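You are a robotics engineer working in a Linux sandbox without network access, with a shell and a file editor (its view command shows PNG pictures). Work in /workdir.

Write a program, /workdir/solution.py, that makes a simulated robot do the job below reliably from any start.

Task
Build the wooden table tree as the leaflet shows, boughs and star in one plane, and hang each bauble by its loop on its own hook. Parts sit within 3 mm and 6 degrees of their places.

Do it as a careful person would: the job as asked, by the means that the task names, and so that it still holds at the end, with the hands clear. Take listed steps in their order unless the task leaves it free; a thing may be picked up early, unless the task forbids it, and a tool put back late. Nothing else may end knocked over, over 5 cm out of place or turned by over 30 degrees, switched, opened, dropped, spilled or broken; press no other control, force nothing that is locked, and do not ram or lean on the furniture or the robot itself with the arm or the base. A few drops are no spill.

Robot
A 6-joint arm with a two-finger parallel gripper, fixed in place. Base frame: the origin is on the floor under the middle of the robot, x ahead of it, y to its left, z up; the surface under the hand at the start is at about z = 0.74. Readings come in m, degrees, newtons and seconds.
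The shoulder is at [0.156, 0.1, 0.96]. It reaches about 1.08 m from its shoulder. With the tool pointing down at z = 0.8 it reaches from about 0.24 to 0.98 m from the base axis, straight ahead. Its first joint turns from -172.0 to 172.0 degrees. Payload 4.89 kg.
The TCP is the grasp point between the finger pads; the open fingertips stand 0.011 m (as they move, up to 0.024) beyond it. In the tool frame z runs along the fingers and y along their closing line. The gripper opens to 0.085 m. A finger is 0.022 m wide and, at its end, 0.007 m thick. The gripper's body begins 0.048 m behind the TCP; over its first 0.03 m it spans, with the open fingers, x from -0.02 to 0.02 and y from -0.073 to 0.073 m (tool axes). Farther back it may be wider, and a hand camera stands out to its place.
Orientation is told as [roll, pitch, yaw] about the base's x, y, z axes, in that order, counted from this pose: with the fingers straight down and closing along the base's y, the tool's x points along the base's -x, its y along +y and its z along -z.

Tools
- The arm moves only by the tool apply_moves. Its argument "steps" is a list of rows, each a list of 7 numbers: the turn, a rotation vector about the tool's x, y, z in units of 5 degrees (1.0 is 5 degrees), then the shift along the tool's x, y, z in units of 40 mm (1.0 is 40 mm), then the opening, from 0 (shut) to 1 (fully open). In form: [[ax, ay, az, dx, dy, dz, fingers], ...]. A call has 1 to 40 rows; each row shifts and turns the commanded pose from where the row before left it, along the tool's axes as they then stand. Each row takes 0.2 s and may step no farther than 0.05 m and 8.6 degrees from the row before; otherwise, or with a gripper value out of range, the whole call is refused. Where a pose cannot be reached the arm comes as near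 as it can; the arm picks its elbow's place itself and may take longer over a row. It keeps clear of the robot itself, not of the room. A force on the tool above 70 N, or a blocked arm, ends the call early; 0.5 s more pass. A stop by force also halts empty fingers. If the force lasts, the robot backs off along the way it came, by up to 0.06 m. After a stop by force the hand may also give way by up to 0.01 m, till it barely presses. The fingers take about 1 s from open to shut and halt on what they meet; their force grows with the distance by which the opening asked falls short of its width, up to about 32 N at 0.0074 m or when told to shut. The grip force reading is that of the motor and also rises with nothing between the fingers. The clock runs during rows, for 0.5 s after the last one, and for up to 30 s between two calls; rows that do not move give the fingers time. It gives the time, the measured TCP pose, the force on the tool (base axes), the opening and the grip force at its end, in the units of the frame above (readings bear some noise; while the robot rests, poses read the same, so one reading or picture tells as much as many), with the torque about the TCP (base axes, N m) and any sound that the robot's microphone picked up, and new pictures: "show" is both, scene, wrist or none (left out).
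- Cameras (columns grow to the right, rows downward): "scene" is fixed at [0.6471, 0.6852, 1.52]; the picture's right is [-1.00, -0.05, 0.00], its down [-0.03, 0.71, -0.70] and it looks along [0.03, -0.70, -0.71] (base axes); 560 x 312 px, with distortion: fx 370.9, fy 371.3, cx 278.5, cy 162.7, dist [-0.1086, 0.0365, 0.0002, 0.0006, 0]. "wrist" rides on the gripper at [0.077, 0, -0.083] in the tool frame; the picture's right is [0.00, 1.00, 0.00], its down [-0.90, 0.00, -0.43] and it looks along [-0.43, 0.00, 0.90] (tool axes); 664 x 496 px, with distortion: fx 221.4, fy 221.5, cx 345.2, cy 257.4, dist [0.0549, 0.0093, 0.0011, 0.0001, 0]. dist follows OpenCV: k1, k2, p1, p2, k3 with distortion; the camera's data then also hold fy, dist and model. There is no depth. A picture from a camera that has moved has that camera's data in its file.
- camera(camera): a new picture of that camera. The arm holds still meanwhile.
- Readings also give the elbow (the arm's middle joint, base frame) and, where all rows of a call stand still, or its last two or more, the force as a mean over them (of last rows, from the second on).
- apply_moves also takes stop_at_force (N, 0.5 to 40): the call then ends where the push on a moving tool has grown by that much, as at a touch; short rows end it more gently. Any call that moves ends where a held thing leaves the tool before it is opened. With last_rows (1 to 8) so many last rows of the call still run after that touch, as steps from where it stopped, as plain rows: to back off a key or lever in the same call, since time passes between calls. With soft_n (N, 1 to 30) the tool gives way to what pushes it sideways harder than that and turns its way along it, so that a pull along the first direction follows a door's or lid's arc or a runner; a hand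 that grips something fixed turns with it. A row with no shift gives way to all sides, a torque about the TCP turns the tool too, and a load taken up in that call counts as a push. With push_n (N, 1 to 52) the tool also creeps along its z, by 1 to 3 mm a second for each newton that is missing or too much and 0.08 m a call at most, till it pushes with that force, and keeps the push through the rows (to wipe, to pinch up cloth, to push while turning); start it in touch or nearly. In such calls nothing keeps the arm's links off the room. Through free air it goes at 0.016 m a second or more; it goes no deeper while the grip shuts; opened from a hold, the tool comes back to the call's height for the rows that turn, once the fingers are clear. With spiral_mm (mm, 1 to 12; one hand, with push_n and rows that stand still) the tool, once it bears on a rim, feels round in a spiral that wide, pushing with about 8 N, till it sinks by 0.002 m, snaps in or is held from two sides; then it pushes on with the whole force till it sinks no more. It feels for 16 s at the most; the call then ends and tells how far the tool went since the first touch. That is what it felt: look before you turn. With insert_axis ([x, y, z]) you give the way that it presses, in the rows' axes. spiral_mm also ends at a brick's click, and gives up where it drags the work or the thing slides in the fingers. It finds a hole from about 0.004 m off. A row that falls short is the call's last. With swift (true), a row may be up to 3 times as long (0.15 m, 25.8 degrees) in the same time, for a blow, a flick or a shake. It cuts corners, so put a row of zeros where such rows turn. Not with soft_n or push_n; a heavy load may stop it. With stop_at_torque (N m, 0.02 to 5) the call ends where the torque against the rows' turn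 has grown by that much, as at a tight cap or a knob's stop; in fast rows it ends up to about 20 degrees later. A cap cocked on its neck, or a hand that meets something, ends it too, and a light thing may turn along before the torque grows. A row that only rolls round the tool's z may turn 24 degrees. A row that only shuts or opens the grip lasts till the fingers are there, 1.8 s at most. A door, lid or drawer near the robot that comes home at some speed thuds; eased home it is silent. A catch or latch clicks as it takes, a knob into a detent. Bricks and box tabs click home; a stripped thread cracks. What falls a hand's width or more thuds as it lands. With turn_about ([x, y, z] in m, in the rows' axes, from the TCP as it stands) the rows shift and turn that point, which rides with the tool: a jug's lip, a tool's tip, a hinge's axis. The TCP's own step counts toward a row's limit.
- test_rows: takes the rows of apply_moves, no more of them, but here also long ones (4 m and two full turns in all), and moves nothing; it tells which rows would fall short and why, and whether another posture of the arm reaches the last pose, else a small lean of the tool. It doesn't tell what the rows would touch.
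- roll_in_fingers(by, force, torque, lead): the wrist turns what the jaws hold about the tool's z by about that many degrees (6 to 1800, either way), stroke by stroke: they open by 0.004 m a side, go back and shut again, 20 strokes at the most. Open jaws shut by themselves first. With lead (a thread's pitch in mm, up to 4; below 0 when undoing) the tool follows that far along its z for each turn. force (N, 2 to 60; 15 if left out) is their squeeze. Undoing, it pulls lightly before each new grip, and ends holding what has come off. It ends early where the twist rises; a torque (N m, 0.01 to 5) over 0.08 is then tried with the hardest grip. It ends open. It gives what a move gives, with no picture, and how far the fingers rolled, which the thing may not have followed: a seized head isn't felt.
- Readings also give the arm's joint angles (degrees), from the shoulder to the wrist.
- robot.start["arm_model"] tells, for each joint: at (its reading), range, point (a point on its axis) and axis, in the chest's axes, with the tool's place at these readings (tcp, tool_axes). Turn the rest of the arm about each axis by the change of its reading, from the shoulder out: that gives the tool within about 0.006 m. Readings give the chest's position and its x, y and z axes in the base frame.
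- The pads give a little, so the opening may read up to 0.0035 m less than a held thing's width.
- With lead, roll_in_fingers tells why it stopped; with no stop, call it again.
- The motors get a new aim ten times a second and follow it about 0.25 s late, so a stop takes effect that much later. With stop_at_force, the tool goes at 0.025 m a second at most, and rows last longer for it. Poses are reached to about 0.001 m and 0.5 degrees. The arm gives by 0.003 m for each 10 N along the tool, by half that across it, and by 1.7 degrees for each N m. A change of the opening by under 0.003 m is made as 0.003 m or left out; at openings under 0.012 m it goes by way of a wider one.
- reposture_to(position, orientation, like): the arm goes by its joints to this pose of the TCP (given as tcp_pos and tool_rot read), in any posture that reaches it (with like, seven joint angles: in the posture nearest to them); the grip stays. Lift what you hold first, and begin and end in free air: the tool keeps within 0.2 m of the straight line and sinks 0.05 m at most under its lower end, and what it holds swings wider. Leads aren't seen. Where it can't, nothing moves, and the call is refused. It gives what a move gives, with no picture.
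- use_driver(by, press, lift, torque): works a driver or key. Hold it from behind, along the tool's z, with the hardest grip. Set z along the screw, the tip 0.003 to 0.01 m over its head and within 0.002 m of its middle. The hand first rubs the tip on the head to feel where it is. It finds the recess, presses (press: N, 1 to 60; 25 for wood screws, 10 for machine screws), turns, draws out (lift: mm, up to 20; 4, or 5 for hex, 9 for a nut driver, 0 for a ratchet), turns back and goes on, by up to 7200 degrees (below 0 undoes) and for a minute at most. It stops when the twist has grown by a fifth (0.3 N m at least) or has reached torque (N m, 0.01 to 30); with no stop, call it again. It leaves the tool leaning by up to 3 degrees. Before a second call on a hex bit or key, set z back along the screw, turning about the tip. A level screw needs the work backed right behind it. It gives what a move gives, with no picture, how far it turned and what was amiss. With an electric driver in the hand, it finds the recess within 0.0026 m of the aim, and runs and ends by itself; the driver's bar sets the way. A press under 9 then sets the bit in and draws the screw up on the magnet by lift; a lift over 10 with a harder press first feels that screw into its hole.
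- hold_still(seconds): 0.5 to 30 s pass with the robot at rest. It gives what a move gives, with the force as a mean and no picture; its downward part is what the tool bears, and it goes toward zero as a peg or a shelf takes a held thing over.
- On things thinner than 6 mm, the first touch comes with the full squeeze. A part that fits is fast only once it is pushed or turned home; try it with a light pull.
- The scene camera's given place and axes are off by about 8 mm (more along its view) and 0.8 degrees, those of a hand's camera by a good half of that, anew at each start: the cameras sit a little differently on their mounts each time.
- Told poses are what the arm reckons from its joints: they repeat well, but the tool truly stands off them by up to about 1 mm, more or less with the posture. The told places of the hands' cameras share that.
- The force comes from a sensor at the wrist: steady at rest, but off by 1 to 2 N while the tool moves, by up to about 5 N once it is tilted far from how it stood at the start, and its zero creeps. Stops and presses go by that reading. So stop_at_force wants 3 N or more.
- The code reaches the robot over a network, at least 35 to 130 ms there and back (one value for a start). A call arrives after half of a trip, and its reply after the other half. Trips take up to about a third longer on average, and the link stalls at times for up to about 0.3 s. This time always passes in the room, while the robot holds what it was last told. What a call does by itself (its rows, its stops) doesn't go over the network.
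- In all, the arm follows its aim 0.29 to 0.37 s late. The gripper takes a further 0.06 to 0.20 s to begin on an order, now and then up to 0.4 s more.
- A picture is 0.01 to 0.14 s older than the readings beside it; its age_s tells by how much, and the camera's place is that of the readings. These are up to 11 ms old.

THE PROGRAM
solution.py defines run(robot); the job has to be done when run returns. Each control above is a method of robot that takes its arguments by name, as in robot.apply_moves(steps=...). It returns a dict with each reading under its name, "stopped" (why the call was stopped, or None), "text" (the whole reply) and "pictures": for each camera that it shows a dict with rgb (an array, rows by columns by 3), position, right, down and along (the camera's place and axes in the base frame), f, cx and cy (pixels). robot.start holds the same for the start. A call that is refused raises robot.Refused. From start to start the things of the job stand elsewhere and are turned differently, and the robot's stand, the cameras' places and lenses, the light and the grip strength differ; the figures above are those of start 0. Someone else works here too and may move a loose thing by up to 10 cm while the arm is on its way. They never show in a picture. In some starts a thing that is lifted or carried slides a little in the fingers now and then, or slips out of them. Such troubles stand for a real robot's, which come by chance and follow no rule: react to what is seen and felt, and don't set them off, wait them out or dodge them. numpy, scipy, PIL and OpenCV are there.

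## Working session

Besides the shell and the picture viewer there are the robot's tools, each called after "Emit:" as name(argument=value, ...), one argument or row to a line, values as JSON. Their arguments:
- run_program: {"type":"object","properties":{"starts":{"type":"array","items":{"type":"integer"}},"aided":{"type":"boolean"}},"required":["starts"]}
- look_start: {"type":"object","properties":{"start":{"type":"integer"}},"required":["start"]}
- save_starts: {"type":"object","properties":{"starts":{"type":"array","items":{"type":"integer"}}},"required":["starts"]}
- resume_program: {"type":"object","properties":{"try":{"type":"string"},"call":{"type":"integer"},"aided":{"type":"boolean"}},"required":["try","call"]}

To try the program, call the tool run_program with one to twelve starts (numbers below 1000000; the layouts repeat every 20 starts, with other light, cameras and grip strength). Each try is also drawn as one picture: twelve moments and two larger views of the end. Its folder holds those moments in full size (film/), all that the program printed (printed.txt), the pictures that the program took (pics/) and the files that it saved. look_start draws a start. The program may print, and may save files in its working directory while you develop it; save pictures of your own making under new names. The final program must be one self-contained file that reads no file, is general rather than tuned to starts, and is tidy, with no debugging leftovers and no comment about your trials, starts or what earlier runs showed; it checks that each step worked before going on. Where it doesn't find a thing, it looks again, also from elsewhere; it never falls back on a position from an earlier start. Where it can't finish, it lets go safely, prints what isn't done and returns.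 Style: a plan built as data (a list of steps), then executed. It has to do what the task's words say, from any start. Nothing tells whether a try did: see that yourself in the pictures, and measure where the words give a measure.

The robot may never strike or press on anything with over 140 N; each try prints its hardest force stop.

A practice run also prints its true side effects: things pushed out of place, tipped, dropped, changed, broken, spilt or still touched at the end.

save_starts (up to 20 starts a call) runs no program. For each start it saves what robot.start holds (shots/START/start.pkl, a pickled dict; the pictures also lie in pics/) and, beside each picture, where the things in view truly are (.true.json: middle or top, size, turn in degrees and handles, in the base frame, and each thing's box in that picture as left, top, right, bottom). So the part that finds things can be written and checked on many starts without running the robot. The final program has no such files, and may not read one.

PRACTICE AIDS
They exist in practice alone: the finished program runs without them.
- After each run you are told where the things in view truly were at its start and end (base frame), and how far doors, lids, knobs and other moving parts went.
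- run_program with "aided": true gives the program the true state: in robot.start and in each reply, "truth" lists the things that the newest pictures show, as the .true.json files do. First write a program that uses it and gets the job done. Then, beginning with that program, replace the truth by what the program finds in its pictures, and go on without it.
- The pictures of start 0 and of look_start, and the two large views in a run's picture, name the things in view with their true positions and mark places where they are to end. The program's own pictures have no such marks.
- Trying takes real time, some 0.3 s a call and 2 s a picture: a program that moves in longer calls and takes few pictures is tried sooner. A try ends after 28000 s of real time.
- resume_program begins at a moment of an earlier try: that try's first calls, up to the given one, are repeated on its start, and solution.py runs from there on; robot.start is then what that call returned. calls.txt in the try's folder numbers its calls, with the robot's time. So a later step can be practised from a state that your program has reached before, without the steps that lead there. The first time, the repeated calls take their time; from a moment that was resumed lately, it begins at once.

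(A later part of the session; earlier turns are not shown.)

```bash
cd /workdir && wc -l src/*.py && cat src/i_job.py
```

```text
  103 src/a_geometry.py
  201 src/b_shapes.py
  235 src/c_vision.py
   46 src/d_calibration.py
  160 src/d_finding.py
  169 src/e_room.py
   67 src/f_arm.py
  273 src/g_plan.py
  214 src/h_bench.py
  439 src/i_job.py
 1907 total


# ---------------------------------------------------------------- the job

LOOSE = (5, 5, 2, 6, 6, 10)  # the slack of a part that has fallen or is new in its place
SLIDES = (np.arange(-8, 8.1, 4 / 3), 0, np.arange(-22, 8.1), 0, np.arange(-24, 24.1, 1.2), 0)
PECKS = [0.9 * MM * math.sqrt(i) * heading(137.5 * i) for i in range(12)]
WIGGLE = ((1, 0, 3), (0, 1, -3), (-1, 0, 3), (0, -1, -3), (0, 0, 0))  # mm along x and y, degrees about z
PUSH = 5.0  # newtons
ASKEW = 4.0  # a bauble that has turned on its hook by more than this is turned back
ROUNDS = 8  # how often a step may be taken up


class Job(Bench):
    """Carries out the plan's steps."""

    def __init__(self, robot):
        super().__init__(robot)
        self.width = 0.0  # of the load, between the fingers
        self.last_seen = {}  # the places of the parts that are lost
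        self.misses = []  # the tool poses at which the fingers have failed to get hold of a part
        self.ways_back = []  # steps that lay each part back where it stood, or a bough on top of the trunk's holder

    def prepare(self):
        self.survey()
        spread = joined(self.others()).points
        corners = spread[ConvexHull(spread[:, :2]).vertices]
        places = [(part, self.carriers[part], self.where(part)) for part in (step.part for step in PLAN)]
        places += [(part, "holder", self.where("holder") @ pose(HOLDER_HEIGHT * Z)) for part in BOUGH_HALVES]
        for part, onto, T in places:
            back = inverse(self.where(onto))
            x, y, z = carry(back, T[:3, 3])
            ground = tuple(map(tuple, carry(back, corners)[:, :2]))
            self.ways_back.append(Step("lay", part, onto, (x, y, z), z + 0.03, yaw=yaw_of(back @ T), ground=ground))

    def choose_plane(self):
        """Of the two planes that the square trunk allows, takes the one in which the rest is easier."""
        def cost(turn):
            things, total = dict(self.things), 0.0
            things["trunk"] = (TRUNK, self.where("trunk") @ pose(turn=turn * Z))
            for step in PLAN[1:]:
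                way = best_way(step, things, grips(KINDS[step.part], things[step.part][1]))
                total += 100 if way is None else way[0] ** 2
                things[step.part] = (KINDS[step.part].shape, things[step.onto][1] @ pose(step.place))
            return total
        self.put("trunk", self.where("trunk") @ pose(turn=min((0, 90), key=cost) * Z))

    # ------------------------------------------------------------ how things stand

    def pose_of(self, part):
        return self.where(part) if part in self.things else self.arm.pose @ self.load[1]

    def way(self, step):
        if self.load:
            return best_way(step, self.things, [Grip(0.0, inverse(self.load[1]), self.width)])
        T = self.where(step.part)

        def weighed(hold):
            failures = sum(is_near(T @ hold.tool, miss, 0.015, 18) for miss in self.misses)
            return Grip(hold.cost + 2 * failures, hold.tool, hold.width)
        return best_way(step, self.things, [weighed(hold) for hold in grips(KINDS[step.part], T)])

    def way_back(self, part):
        steps = [step for step in self.ways_back if step.part == part]
        return min(steps, key=lambda step: (self.way(step) or [math.inf])[0])

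    def home(self, step):
        """The part's pose in its place; of those that look alike, the one that it is nearest to."""
        homes = [self.where(step.onto) @ upright(step.place, step.yaw + yaw)
                 for yaw in range(0, 360, KINDS[step.part].period)]
        return min(homes, key=lambda T: apart(T, self.pose_of(step.part))[1])

    def is_threaded(self, step):
        T = self.pose_of(step.part)
        x, y, z = carry(inverse(self.where(step.onto)), T[:3, 3])
        return step.action == "seat" and math.hypot(x, y) < 6 * MM and z < step.top and tilt_of(T) < FALLEN

    def is_done(self, step):
        """A seated part can only be centred or else well off, so it is the height that tells."""
        if not {step.part, step.onto} <= set(self.things):
            return False
        T, home = self.where(step.part), self.home(step)
        if step.action == "hang":
            return is_near(T, home, 8 * MM, 180)
        return is_near(T, home, 7 * MM, 6) and abs(T[2, 3] - home[2, 3]) < 3.5 * MM

    def is_holding(self):
        self.arm.move(rest=3)
        return self.arm.gap > self.width - 3 * MM

    def lose(self, part):
        self.last_seen[part] = self.pose_of(part)[:3, 3]
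        self.things.pop(part, None)

    def seek(self, step):
        """Looks for a lost part, first in its place or holder if it was lost there; tells whether it was found."""
        kind, lost_at = KINDS[step.part], self.last_seen[step.part]
        for move in [step] + [back for back in self.ways_back if back.part == step.part and kind.shape is not BAUBLE]:
            home = self.where(move.onto) @ upright(move.place, move.yaw)
            if norm(home[:2, 3] - lost_at[:2]) < 0.05:
                self.note(step.part, home, move.onto)
                views = self.views_round(carry(home, kind.middle * Z), 0.1 + kind.middle)
                del self.things[step.part]
                views = self.screened(views)
                turned, asides = [home @ pose(turn=yaw * Z) for yaw in range(-75, 91, 15)], np.arange(-18, 19, 3)
< truncated lines 189-223 >
...(BALL, [held], views, (0, 0, np.arange(-18, 8.1), 0, 0, 0), about, 4)
                ball = best_fit(BALL, starts, views, (0.7, 1, 2, 0, 0, 0), (3, 2, 2), about).pose
                starts = [ball @ pose(turn=roll * X) for roll in (0, -7, 7, -14, 14)]
                slid = best_fit(shape, starts, views, slack, (4, 3, 2, 2), merit=merit)
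            else:
                starts = scan(shape, [held], views, SLIDES, about, 16)
                slid = best_fit(shape, starts, views, (1.5, 2, 3, 2, 3, 2), (4, 3, 2, 2), about, merit=merit)
            found = slid if merit(slid) > merit(found) + 0.1 else found
        if found.support < SEEN - 0.18:
            raise Trouble(f"the {name} does not sit in the fingers as it should")
        self.load = (shape, found.pose)

    # ------------------------------------------------------------ picking up and letting go

    def take(self, step):
        name, kind, arm = step.part, KINDS[step.part], self.arm
        slack = LOOSE if name in self.last_seen else kind.slack
        turns = (0, 20, -20, 40, -40) if kind.shape is TRUNK else (0,)
        for _ in range(5):
            way, before = self.way(step), self.where(name)
            if way is None:
                raise Trouble(f"the {name} cannot be reached")
            grasp, width = before @ way[1].tool, way[1].width
            arm.opening = opening_for(kind, width)
            views = self.glances(hover(grasp, kind), 0.045, 0.0)
            if not self.measure(name, views, slack, turns):
                if name in self.last_seen or not self.follow(name) or self.where(name) is before:
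                    self.lose(name)
                    raise Trouble(f"the {name} is not where it was")
            elif is_near(before, self.where(name), 0.01, 12):
                change, pads = self.where(name) @ inverse(before), carry(grasp, PADS)
                grasp = upright(carry(change, pads), turn_of(change)[2]) @ pose(-pads) @ grasp
                if self.close_on(name, grasp, width, views, slack):
                    if not self.is_threaded(step):
                        arm.go(shifted(arm.pose, 0.05 * Z), stride=0.01)
                    return
        raise Trouble(f"the {name} would not be picked up")

    def close_on(self, name, grasp, width, views, slack):
        """Goes in on a part and grips it if it is still there; tells whether the fingers hold it."""
        kind, arm, T = KINDS[name], self.arm, self.where(name)
        if (arm.feel(hover(grasp, kind), grasp, stride=0.005, rest=2, show="wrist")
                and fit(kind.shape, T, self.screened([arm.view], name), slack, (2, 2)).support > SEEN - 0.2):
            self.measure(name, views + [arm.view], slack)
            held = inverse(arm.pose) @ self.where(name)
            arm.fingers(0.0)
            if abs(arm.gap - width + MM) < 3.5 * MM:
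                cocked = arm.gap > width + 0.4 * MM
                self.load, self.width = (kind.shape, held if cocked else squared(kind, held)), width
                del self.things[name]
                return True
            arm.fingers(opening_for(kind, width))
        self.misses.append(grasp)
        arm.move(hover(grasp, kind), stride=0.01)
        return False

    def let_go(self, step):
        """Opens the fingers, backs off and looks where the part has stayed."""
        arm = self.arm
        self.note(step.part, self.pose_of(step.part), step.onto)
        self.load = None
        arm.fingers(release_for(step, self.width))
        views, slack = [arm.look(backed_off(arm.pose), stride=0.012)], (3, 3, 2, 8, 8, 15)
        if step.action == "hang":
            self.put(step.part, self.home(step))
        elif step.action == "seat":
            T = self.where(step.part)
            views = self.views_round(carry(T, KINDS[step.part].middle * Z), 0.14, facing(T, 90, 45, 135), 2)
            slack = (3, 3, 2, 1, 1, 3)
            self.measure(step.onto, views, (3, 3, 0, 0.5, 0.5, 0))
        if step.action == "lay" or not self.measure(step.part, views, slack):
            self.lose(step.part)
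        elif step.action == "seat" and self.is_done(step):
            self.put(step.part, shifted(self.where(step.part), (self.home(step) - self.where(step.part))[2, 3] * Z))

    # ------------------------------------------------------------ bringing a part to its place

    def line_up(self, step):
        """Brings the load near the way into its place and measures both; gives the load's poses along that way."""
        looked_from = None
        for _ in range(5):
            way = self.way(step)
            if way is None:
                raise Trouble(f"the {step.part} cannot be brought to its place")
            stages = [self.where(step.onto) @ stage for stage in lead_in(step, way[2])]
            front = stages[0] @ inverse(self.load[1])
            if looked_from is not None and is_near(front, looked_from, 0.025, 30):
                return stages
            way_in = (*step.place[:2], step.top)
            views = self.glances(front, 0.0) if step.action == "lay" else self.peeks(front, step.onto, way_in)
            self.check_load(step.part, *views)
            looked_from = front
            if step.action != "lay" and not self.measure_onto(step.onto, views):
                if not self.follow(step.onto):
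                    raise Trouble(f"the {step.onto} is not where it was")
                looked_from = front if step.action == "hang" else None
        raise Trouble(f"the {step.onto} would not stay in its place")

    def measure_onto(self, name, views):
        if name == "trunk":
            return self.measure(name, views, (3, 3, 0.6, 1, 1, 1), height=0.03)
        if name != "foot":
            return self.measure(name, views, (3, 3, 0.7, 1.5, 2, 2))
        if not self.measure(name, views, (4, 4, 0, 0, 0, 3), (0, 15, -15)):
            return False
        self.put(name, fit(FOOT_HOLE, self.where(name), self.screened(views, name), (1, 1, 0, 0, 0, 3), (3, 2, 2)).pose)
        return True

    def off(self, T):
        """Where the load is, seen from a pose."""
        return (inverse(T) @ self.arm.pose @ self.load[1])[:3, 3]

    def aim(self, T):
        """Brings the load to a pose; the arm moves in small jumps, so it may take a second go."""
        for _ in range(2):
            self.arm.go(T @ inverse(self.load[1]), stride=0.01, rest=1)
            if np.abs(self.off(T)[:2]).max() < 0.5 * MM:
                break

    def slide(self, T, height, stride, force=TOUCH):
        """Moves the load along a pose's z till it touches or has this height there; gives the height reached."""
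        self.arm.feel(shifted(self.arm.pose, (height - self.off(T)[2]) * T[:3, 2]), stride=stride, force=force)
        return self.off(T)[2]

    def wiggle(self, home):
        """Presses lightly and works the load about, which frees it where it has jammed."""
        now, grip = home @ pose(self.off(home)), inverse(self.load[1])
        self.arm.go(*[now @ pose((x * MM, y * MM, -2 * MM), turn * Z) @ grip for x, y, turn in WIGGLE])

    def enter(self, step, home):
        """Feels for the mouth of the close fit and works the load into it; failing that, takes it off again."""
        mouth = step.mouth - step.place[2]
        for i, peck in enumerate(PECKS):
            if self.off(home)[2] < mouth - 5 * MM:
                break
            if i % 4 == 0:
                self.slide(home, mouth + 8 * MM, 0.005)
                self.check_load(step.part, self.arm.look(self.arm.pose))
                if self.off(home)[2] > mouth + 14 * MM:
                    break
            self.aim(home @ pose(peck + (mouth + 3 * MM) * Z))
            if self.slide(home, mouth - 8 * MM, 0.0012, PUSH) > mouth - 5 * MM:
                self.wiggle(home)
                self.slide(home, mouth - 8 * MM, 0.0012, PUSH)
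        if self.off(home)[2] > mouth - 5 * MM:
            self.aim(home @ pose((self.off(home)[2] + 3 * MM) * Z))
            self.slide(home, step.top + 0.03 - step.place[2], 0.005)
            raise Trouble(f"the {step.part} does not go in")

    def seat(self, step):
        if not self.is_threaded(step):
            self.arm.go(self.line_up(step)[0] @ inverse(self.load[1]), stride=0.02)
        home = self.home(step)
        self.enter(step, home)
        for force in (PUSH, PUSH, 1.5 * PUSH, 2 * PUSH, 3 * PUSH):
            if self.off(home)[2] < 6 * MM or self.slide(home, 4 * MM, 0.004, force) < 6 * MM:
                self.slide(home, -4 * MM, 0.0012, force + PUSH / 2)
            self.check_load(step.part, self.arm.look(self.arm.pose))
            if self.off(home)[2] < 3 * MM:
                break
            self.wiggle(home)

    def hang(self, step):
        arm, stages = self.arm, self.line_up(step)
        tool = [stage @ inverse(self.load[1]) for stage in stages]

        def check_loop(stage):
            self.check_load(step.part, arm.view)
            if norm(carry(self.pose_of(step.part), LOOP_HEIGHT * Z) - carry(stage, LOOP_HEIGHT * Z)) > 4 * MM:
                raise Trouble(f"the {step.part}'s loop is off the line of its hook")

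        if not arm.feel(*(self.way_to(tool[0]) or tool[:1]), stride=0.005, force=PUSH, rest=2, show="wrist"):
            raise Trouble(f"the hand has met something in front of the {step.onto}")
        check_loop(stages[0])
        tool = [stage @ inverse(self.load[1]) for stage in stages]
        try:
            if not arm.feel(*tool[:3], stride=0.004, rest=2, show="wrist"):
                raise Trouble(f"the {step.part} has met something on the way to its hook")
            check_loop(stages[2])
        except Trouble:
            if self.is_holding():
                arm.move(*[T for T in tool[1::-1] if apart(T, tool[2])[0] > apart(arm.pose, tool[2])[0]], stride=0.004)
            raise
        arm.feel(stages[3] @ inverse(self.load[1]), stride=0.002)

    def twist_of(self, step):
        """Measures from both sides how far a bauble has turned on its hook."""
        name, home = step.part, self.home(step)
        views = [self.arm.view] + self.glances(self.arm.pose, 0.08, -0.08)
        self.put(name, home)
        if not self.measure(name, views, (2, 2, 1, 2, 2, 12)):
            self.lose(name)
            raise Trouble(f"the {name} does not show on its hook")
        views = self.screened(views + [view.yellowness() for view in views], name)
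        self.put(name, fit(LOOP, self.where(name), views, (1, 1, 1, 1, 1, 20), (3, 2, 2)).pose)
        return turn_of(self.where(name) @ inverse(home))[2]

    def straighten(self, step):
        """A bauble may turn as it swings free; if it has, the fingers take it by its ball and turn it back."""
        arm, opening = self.arm, self.arm.opening
        for tries_left in (2, 1, 0):
            twist = self.twist_of(step)
            if abs(twist) < ASKEW:
                return
            way = tries_left and squaring(step.part, self.things, twist)
            if not way:
                raise Trouble(f"the {step.part} stays {abs(twist):.0f} degrees askew on its hook")
            grasp, square = way
            arm.go(*self.clear_way_to(backed_off(grasp)))
            if arm.feel(grasp, stride=0.005):
                arm.fingers(0.0)
                arm.move(square, stride=0.002, stop_at_force=TOUCH)
                arm.fingers(opening)
            arm.look(backed_off(arm.pose), stride=0.012)

    def lay(self, step):
        above, down = (stage @ inverse(self.load[1]) for stage in self.line_up(step))
        self.arm.go(above, stride=0.02)
        if self.arm.feel(shifted(down, 3 * MM * Z), stride=0.003):
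            self.arm.feel(shifted(down, -8 * MM * Z), stride=0.001)

    # ------------------------------------------------------------ seeing a step through

    def perform(self, step):
        if not self.load:
            self.take(step)
        getattr(self, step.action)(step)
        self.let_go(step)
        if step.action == "hang" and self.is_done(step):
            self.straighten(step)

    def carry_out(self, step):
        """Works at a step till it is done; tells whether it is.

        A part that lies or is held so that it cannot go to its place is first laid back where it came from.
        """
        for _ in range(ROUNDS):
            try:
                if not (self.load or step.part in self.things or self.seek(step)):
                    print(f"The {step.part} is nowhere to be seen.")
                    return False
                if self.is_done(step):
                    return True
                self.perform(step if self.is_threaded(step) or self.way(step) else self.way_back(step.part))
            except Trouble as trouble:
                print(f"Setback: {trouble}.")
                if self.load and not self.is_holding():
                    self.set_down(step.part)
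        if self.load and not self.is_threaded(step):
            with contextlib.suppress(Trouble):
                self.perform(self.way_back(step.part))
        if self.load:
            self.set_down(step.part)
        return self.is_done(step)

    def set_down(self, part):
        """Lowers whatever is still between the fingers onto what is under it, and lets go."""
        arm = self.arm
        if arm.gap > 3 * MM:
            arm.move(shifted(arm.pose, (TABLE - arm.pose[2, 3]) * Z), stride=0.004, stop_at_force=TOUCH)
        self.lose(part)
        self.load = None
        arm.fingers(opening_for(KINDS[part], self.width))
        if self.is_clear(backed_off(arm.pose)):
            arm.move(backed_off(arm.pose), stride=0.012)

    def fallen_since(self, steps):
        """Looks the tree over, and gives up for lost the baubles of these steps that do not show on their hooks."""
        T = self.where("long bough")
        views = self.views_round(carry(T, 0.06 * Z), 0.2, facing(T, 50, 130, 90))
        gone = [step for step in steps if not self.measure(step.part, views, (3, 3, 2, 5, 5, 15))]
        if gone:
            self.follow("foot")
        for step in gone:
            self.lose(step.part)
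        return gone

    def work_through(self, plan, done):
        """Carries out the plan and adds its steps to a set as they are done; all builds on the seated parts."""
        for step in plan:
            if self.carry_out(step):
                done.add(step)
            elif step.action == "seat":
                return
            if step.part == "trunk":
                self.choose_plane()
        gone = self.fallen_since([step for step in plan if step.action == "hang" and step in done])
        done.difference_update(gone)
        done.update(filter(self.carry_out, gone))


def run(robot):
    job, done = Job(robot), set()
    try:
        job.prepare()
        job.work_through(PLAN, done)
    except Trouble as trouble:
        print(f"Stopped: {trouble}.")
    left = [step.part for step in PLAN if step not in done]
    print("Not done: " + ", ".join(left) if left else "The tree is built and its baubles hang.")
```

```bash
cd /workdir && cat src/g_plan.py && cat dev/ed.py dev/db.sh dev/inject3.py
```

```text
# ---------------------------------------------------------------- the plan

BOUGH_HALVES = {"long bough": 112, "medium bough": 80, "short bough": 48}
BAUBLE_BOUGHS = {"red": "long bough", "silver": "medium bough", "blue": "short bough"}
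BAUBLE_RESTS = tuple((tilt * Y, spin) for tilt in range(12, 111, 14) for spin in (0, 45, 90, 135))
HANGING = HOOK[1][1] * MM + 1.9 * MM - LOOP_RADIUS - LOOP_HEIGHT  # a hung ball's height over its bough's underside

KINDS = {
    "foot": Kind(FOOT, "dark", (FOOT_HEIGHT,), (0.018, 0.018), (0, 45), 90, merit=1.5),
    "trunk": Kind(TRUNK, "brown", (0.035, 0.055, 0.085, 0.115, 0.145), (0.014, 0.014), (0, 30, 60), 90, 0.016, 1.05,
                  slack=(4, 4, 0, 0.7, 0.7, 5), middle=0.13, fallen_patch=(0.26, 0.014), rests=((92 * Y, 0),)),
    "star": Kind(STAR, "gold", (0.04, 0.05), (0.04, 0.014), (0, -25, 25), 180, 0.014, 1.25,
                 slack=(5, 5, 0.4, 0.5, 0.5, 6), middle=0.04, fallen_patch=(0.034, 0.034),
                 rests=((90 * X, 0), (0 * X, 0))),
    **{name: Kind(bough_shape(half, hole), "green", (0.017,), (2 * half * MM, BOUGH_WIDTH), width=BOUGH_WIDTH,
                  middle=0.017, fallen_patch=(2 * half * MM, BOUGH_WIDTH),
                  rests=((0 * X, 0), (90 * X, 0), (180 * X, 0)))
       for (name, half), hole in zip(BOUGH_HALVES.items(), (16.8, 12.8, 8.8))},
    **{f"{colour} bauble {number}": Kind(BAUBLE, colour, (0.0,), (0.022, 0.022), (0, 60, 120), 180, 0.028, 1.0,
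                                         slack=(4, 4, 0.7, 4, 4, 2), fallen_patch=(0.022, 0.022), rests=BAUBLE_RESTS)
       for colour in BAUBLE_BOUGHS for number in (1, 2)},
}


@dataclasses.dataclass(frozen=True)
class Step:
    """Bring a part to a place in the frame of what takes it: "seat" it, "hang" it or "lay" it back."""
    action: str
    part: str
    onto: str
    place: tuple
    top: float = 0.0  # the height in that frame above which it is free
    mouth: float = 0.0  # the height from which on it is a close fit
    yaw: float = 0.0
    ground: tuple = ()  # the corners of the ground that the job's things take up, in that frame


PLAN = [
    Step("seat", "trunk", "foot", (0, 0, FOOT_FLOOR), FOOT_HEIGHT, FOOT_HEIGHT),
    Step("seat", "long bough", "trunk", (0, 0, 82 * MM), TRUNK_HEIGHT, 146 * MM),
    Step("seat", "medium bough", "trunk", (0, 0, 146 * MM), TRUNK_HEIGHT, 210 * MM),
    Step("seat", "short bough", "trunk", (0, 0, 210 * MM), TRUNK_HEIGHT, TRUNK_HEIGHT),
    Step("seat", "star", "trunk", (0, 0, 210 * MM + BOUGH_HEIGHT), TRUNK_HEIGHT, TRUNK_HEIGHT),
] + [
    Step("hang", f"{colour} bauble {number}", bough, (side * (BOUGH_HALVES[bough] + HOOK[1][0]) * MM, 0, HANGING))
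    for colour, bough in BAUBLE_BOUGHS.items() for number, side in ((1, 1), (2, -1))
]


# ---------------------------------------------------------------- how to hold a part and bring it to its place

PADS = 12 * MM * Z  # the middle of the finger pads in the tool frame
PAD_HALF = 11 * MM
CAMERA = np.array([77, 0, -83]) * MM
BALL_DEPTH = BALL_RADIUS - BALL_SUNK - 1.5 * MM  # how far below a ball's middle the fingertips may go
FALLEN = 20  # a part that tilts by more than this does not stand
ROLLS = (0, -10, 10, -18, 18)  # by how much the hand may lean across a bough that it takes
TWISTS = (0, -3, 3, -5, 5, -10, 10, -20, 20, -32, 32)  # by how much a bauble's loop may end askew on its hook
BATCH = 64  # how many poses are checked at a time


@dataclasses.dataclass(frozen=True)
class Grip:
    """A way to hold a part: the tool's pose in the part's frame, and the width between the fingers."""
    cost: float
    tool: np.ndarray
    width: float


def pinching(point, yaw, lean, depth, width):
    """The tool pose that has a point well between the pads, and the fingertips no more than a depth below it."""
    inset = depth / (abs(math.sin(math.radians(lean))) + math.cos(math.radians(lean)))
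    return tool_pose(point, yaw, lean) @ pose((np.sign(lean) * (inset - PAD_HALF), 0, inset - finger_reach(width)))


def standing_grips(kind):
    """(cost, tool pose in the part's frame) with the fingers closing along the part's y."""
    if kind.shape is TRUNK:
        return [((lean - 48) / 15, tool_pose((0, 0, 0.115), 0, lean)) for lean in (48, 56, 64)]
    if kind.shape is STAR:
        return [(abs(lean - 25) / 20, tool_pose((0, 0, 0.056), 0, lean)) for lean in (0, 12, 25, 37, 48)]
    ways = []
    for lean, back, roll in itertools.product(range(10, 56, 5), np.arange(0, 0.3 * kind.patch[0], 0.008), ROLLS):
        tips = pose((-back, 0, (2.5 + 0.5 * abs(roll)) * MM + PAD_HALF * math.sin(math.radians(lean))), roll * X)
        tool = tips @ tool_pose((0, 0, 0), 0, lean) @ pose(-finger_reach(kind.width) * Z)
        crowding = max(0.05 - norm(kind.shape.points - carry(tool, CAMERA)).min(), 0) / 0.02
        ways.append((abs(lean - 28) / 25 + (back / 0.04) ** 2 + abs(roll) / 5 + crowding, tool))
    return ways


def fallen_grips(kind, T):
    """(cost, tool pose, width) for a wooden part that has fallen over.

    Trunk and star are taken so that the hand can stand them up. A bough is taken high, to be tipped back.
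    """
    if kind.shape is TRUNK or kind.shape is STAR:
        height, depth, width = (0.115, 6 * MM, kind.width) if kind.shape is TRUNK else (STAR_ARMS, 5 * MM, STAR_SPAN)
        return [(abs(lean + 38) / 15, pinching(carry(T, height * Z), azimuth(T[:3, 2]), lean, depth, width), width)
                for lean in range(-46, -13, 8)]
    width, height = (BOUGH_HEIGHT, BOUGH_WIDTH) if tilt_of(T) < 135 else (BOUGH_WIDTH, BOUGH_HEIGHT)
    top = carry(T, kind.middle * Z) + height / 2 * Z
    ways = []
    for yaw, lean, roll in itertools.product((yaw_of(T), yaw_of(T) + 180), range(-45, 46, 15), ROLLS):
        tool = pinching((0, 0, 0), yaw, lean, (8 + 0.2 * abs(roll)) * MM, width)
        ways.append((abs(lean) / 15 + abs(roll) / 5, pose(top, roll * heading(yaw)) @ tool, width))
    return ways


def bauble_grips(kind, T):
    """(cost, tool pose, width); best is a hand that leans ahead under the loop, and looks through it."""
    ways, standing = [], tilt_of(T) < 60
    ideals = [T @ tool_pose((0, 0, 0), yaw, 28) for yaw in (0, 180)]
    for yaw, lean in itertools.product(range(0, 360, 10), range(10, 56, 5) if standing else range(-50, 51, 10)):
        tool = pinching(T[:3, 3], yaw_of(T) + yaw, lean, BALL_DEPTH, kind.width)
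        askew = max(abs(T[:3, 2] @ tool[:3, 1]) - 0.45, 0)  # a finger may then brush the loop
        ways.append((min(apart(tool, ideal)[1] for ideal in ideals) / 15 + 50 * askew, tool, kind.width))
    return ways


def grips(kind, T):
    """The ways to take a part that is at a pose."""
    if kind.shape is BAUBLE:
        ways = bauble_grips(kind, T)
    elif tilt_of(T) > FALLEN:
        ways = fallen_grips(kind, T)
    else:
        ways = [(cost, T @ pose(turn=yaw * Z) @ tool, kind.width)
                for cost, tool in standing_grips(kind) for yaw in range(0, 360, kind.period)]
    return [Grip(cost + awkwardness(tool), inverse(T) @ tool, width) for cost, tool, width in ways]


def awkwardness(tools):
    """A small cost that favours a hand which faces away from the robot."""
    return 0.05 * (1 + np.sum(unit(tools[..., :2, 0]) * unit(tools[..., :2, 3] - SHOULDER[:2]), -1))


def squared(kind, held):
    """A part's pose in the tool frame once the fingers have pressed it straight between them."""
    if kind.shape is not BAUBLE:
        across = held[:3, np.abs(held[1, :3]).argmax()]
        held = pose(PADS, np.degrees(np.cross(across, np.sign(across[1]) * Y))) @ pose(-PADS) @ held
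    return shifted(held, -carry(held, kind.middle * Z)[1] * Y)


def tippings(step):
    """(cost, pose) in which to put a bough down, so that it stands, falls upright or falls from its top onto its side.

    Only the ground between the job's things is known to be free for the bough's ends and for the leaning hand.
    """
    kind, edges = KINDS[step.part], ConvexHull(step.ground).equations
    asides = np.arange(-4, 5) * (0.03 if step.onto == "table" else 0.004)
    moves = list(itertools.product(asides, asides, range(0, 360, 15)))
    places = upright(step.place, step.yaw) @ np.array([upright((x, y, 0), yaw) for x, y, yaw in moves])
    shifts, turns = norm(np.array(moves)[:, :2]), np.abs(wrap(np.array(moves)[:, 2], 180))
    changes = shifts / 0.1 + turns / 90 if step.onto == "table" else 1 + shifts / 0.03
    ways = []
    for roll in (0, -32, 32, -135, 135):
        ends = [(-kind.patch[0] / 2, 0, 0, 1), (kind.patch[0] / 2, 0, 0, 1), (0, np.sign(roll) * 0.12, 0, 1)]
        strays = np.max(edges @ places[:, [0, 1, 3]] @ np.transpose(ends), (1, 2), initial=0)
        costs = (roll / 30) ** 2 + changes + (strays / 0.02) ** 2
        ways += zip(costs[strays < 0.08], places[strays < 0.08] @ resting(kind.shape, pose(turn=roll * X), 5 * MM))
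    return ways


@functools.cache
def attitudes(step):
    """The ways a part may come to its place, cheapest first: costs, and poses in the frame of what takes it."""
    kind, home = KINDS[step.part], upright(step.place, step.yaw)
    if step.action == "hang":
        ways = []
        for side, twist, pitch, roll in itertools.product((0, 180), TWISTS, range(-20, 21, 10), range(-32, 33, 8)):
            yaw = twist + 0.045 * roll * pitch  # a bauble that is let go aslant both ways turns as it swings down
            about_loop = pose(LOOP_HEIGHT * Z, (side + yaw) * Z) @ pose(turn=roll * X) @ pose(turn=pitch * Y)
            cost = abs(twist) / 2.5 + (yaw / 15) ** 2 + (pitch / 14) ** 2 + (roll / 18) ** 2
            ways.append((cost, home @ about_loop @ pose(-LOOP_HEIGHT * Z)))
    elif step.action == "lay" and kind.shape is BAUBLE:
        ways = [(abs(wrap(yaw, 180)) / 45 + tilt / 8 + lift / 3,
                 home @ pose(lift * MM * Z, tilt * heading(axis)) @ pose(turn=yaw * Z))
                for yaw in range(0, 360, 15) for lift in (2, 6) for tilt in (0, 12, 24, 36, 55, 75, 100)
                for axis in range(0, 360, 45 if tilt else 360)]
    elif step.action == "lay" and step.part in BOUGH_HALVES:
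        ways = tippings(step)
    else:
        ways = [(0.0, home @ pose(turn=yaw * Z)) for yaw in range(0, 360, kind.period)]
    return tuple(np.array(column) for column in zip(*sorted(ways, key=lambda way: way[0])))


def lead_in(step, attitude):
    """The part's poses from in front of its place into it, in the frame of what takes it."""
    if step.action != "hang":
        return [shifted(attitude, (step.top + 0.03 - step.place[2]) * Z), attitude]
    out = np.sign(step.place[0]) * X
    run, rise = (np.array(HOOK[2]) - HOOK[1]) * MM
    at_tip = shifted(attitude, run * out + (rise + LOOP_RADIUS - 1.9 * MM) * Z)
    threaded = shifted(attitude, -2 * MM * out + (LOOP_RADIUS - 1.4 * MM) * Z)
    return [shifted(at_tip, 0.02 * out + 2 * MM * Z), at_tip, threaded, shifted(attitude, -2 * MM * out + 1.5 * MM * Z)]


def hover(grasp, kind):
    """Where the open hand waits before it closes in on a part."""
    return backed_off(grasp) if kind.shape is TRUNK or grasp[2, 0] > 0.05 else shifted(grasp, 0.05 * Z)


def opening_for(kind, width):
    return width + (0.014 if kind.shape is BAUBLE else 0.02)


def release_for(step, width):
    return width + 0.005 if step.action == "lay" else opening_for(KINDS[step.part], width)


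def squaring(name, things, twist):
    """The tool poses at which to take a hanging bauble by its ball and to let it go without its twist, or None."""
    kind, T = KINDS[name], things[name][1]
    room = Room([thing for other, thing in things.items() if other != name], 1.0)
    opening, untwist = opening_for(kind, kind.width), upright(T[:3, 3] + 0.5 * MM * Z, -twist) @ pose(-T[:3, 3])
    ways = sorted(itertools.product(range(0, 360, 10), range(15, 61, 5), range(-24, 25, 8)),
                  key=lambda way: norm([wrap(way[0], 180), way[1] - 30, way[2]]))
    grasps = np.array([upright(T[:3, 3], yaw_of(T) + yaw) @ pose(turn=roll * X)
                       @ pinching((0, 0, 0), 0, lean, BALL_DEPTH, kind.width) for yaw, lean, roll in ways])
    for grasp in grasps[room.leeway(grasps) > MM]:
        stops = backed_off(grasp), grasp, untwist @ grasp, backed_off(untwist @ grasp)
        if room.gaps(stops[1:3], opening).min() > MM and room.gaps(path(*stops, stride=FINE), opening).min() > MM:
            return stops[1:3]
    return None


def best_way(step, things, holds):
    """The cheapest (cost, grip, attitude) that is clear from the pick-up to the retreat, or None.

    things maps names to (shape, pose); if the part is not among them, it is in the hand already.
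    """
    kind, frame, in_hand = KINDS[step.part], things[step.onto][1], step.part not in things
    room = Room([thing for name, thing in things.items() if name != step.part], 0.4 if in_hand else 1.0)
    beside = Room([thing for name, thing in things.items() if name not in (step.part, step.onto)])
    costs, arrivals = attitudes(step)
    tools = np.array([hold.tool if in_hand else inverse(squared(kind, inverse(hold.tool))) for hold in holds])
    ends = frame @ arrivals @ tools[:, None]

    @functools.cache
    def can_take(j):
        grasp = things[step.part][1] @ holds[j].tool
        return (room.gaps(path(hover(grasp, kind), grasp), opening_for(kind, holds[j].width)).min() > MM / 2
                and room.gaps(path(grasp, shifted(grasp, 0.05 * Z)), holds[j].width).min() > MM / 2)

    @functools.cache
    def can_end(j, batch):
        poses = ends[j, batch * BATCH:][:BATCH]
        clear = (poses[:, 2, 2] < 0) & (room.leeway(poses) > MM)
        if clear.any():
            clear[clear] = room.gaps(poses[clear], holds[j].width) > MM
        return clear

    def can_bring(j, k, pivot=0):
        tool, width = tools[j] @ pose(PADS, pivot * Y) @ pose(-PADS), holds[j].width
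        way = path(*[frame @ T @ tool for T in lead_in(step, arrivals[k])])
        return (room.gaps(path(way[-1], backed_off(way[-1])), release_for(step, width)).min() > MM
                and room.gaps(way, width).min() > MM
                and beside.gaps(pose(3 * MM * Z) @ way, width, (kind.shape, inverse(tool))).min() > MM)

    totals = np.array([hold.cost for hold in holds])[:, None] + costs + awkwardness(ends)
    best = None
    for j, k in zip(*np.unravel_index(np.argsort(totals, None), totals.shape)):
        if best and totals[j, k] > best[0]:
            break
        if (in_hand or can_take(j)) and can_end(j, k // BATCH)[k % BATCH] and can_bring(j, k):
            # it counts against a grip if it would not do after the part has swung a little in the fingers
            tight = step.action == "seat" and not in_hand and not (can_bring(j, k, -9) and can_bring(j, k, 9))
            if not best or totals[j, k] + tight < best[0]:
                best = totals[j, k] + tight, holds[j], arrivals[k]
    return best
def sub(f,a,b):
    f='/workdir/src/'+[x for x in sorted(__import__('os').listdir('/workdir/src')) if x.startswith(f)][0]
    s=open(f).read(); assert s.count(a)==1,(f,a,s.count(a)); open(f,'w').write(s.replace(a,b))
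#!/bin/bash
cd /workdir; cat src/*.py dev/harness.py > solution.py

# ---- experiment: hang with deliberate twists, extra pictures
import random as _rnd
_att=attitudes; _tw={}
def attitudes(step):
    c,A=_att(step)
    if step.action!='hang' or _depth[0]: return c,A
    want=_tw.setdefault(step.part,_rnd.choice((0,-5,5,-10,10,-10,10,-20,20)))
    yaw=np.array([wrap(yaw_of(T),180) for T in A]); c=c-np.abs(yaw)/2.5-(yaw/15)**2+np.abs(yaw-want)/2.5
    o=np.argsort(c); return c[o],A[o]
_st=Job.straighten
def _stq(self,step):
    _t(f'== straighten {step.part} after #{SPY.n}')
    if _EXTRA:
        T=self.where(step.part); v=self.glances(self.arm.pose,.08,-.08)
        self.put(step.part,self.home(step)); self.measure(step.part,v,(2,2,1,2,2,12),(0,-10,10)); _t(f'  glance twist {turn_of(self.where(step.part)@inverse(self.home(step)))[2]:.1f} #{SPY.n}')
    _st(self,step)
Job.straighten=_stq
_EXTRA=False
```

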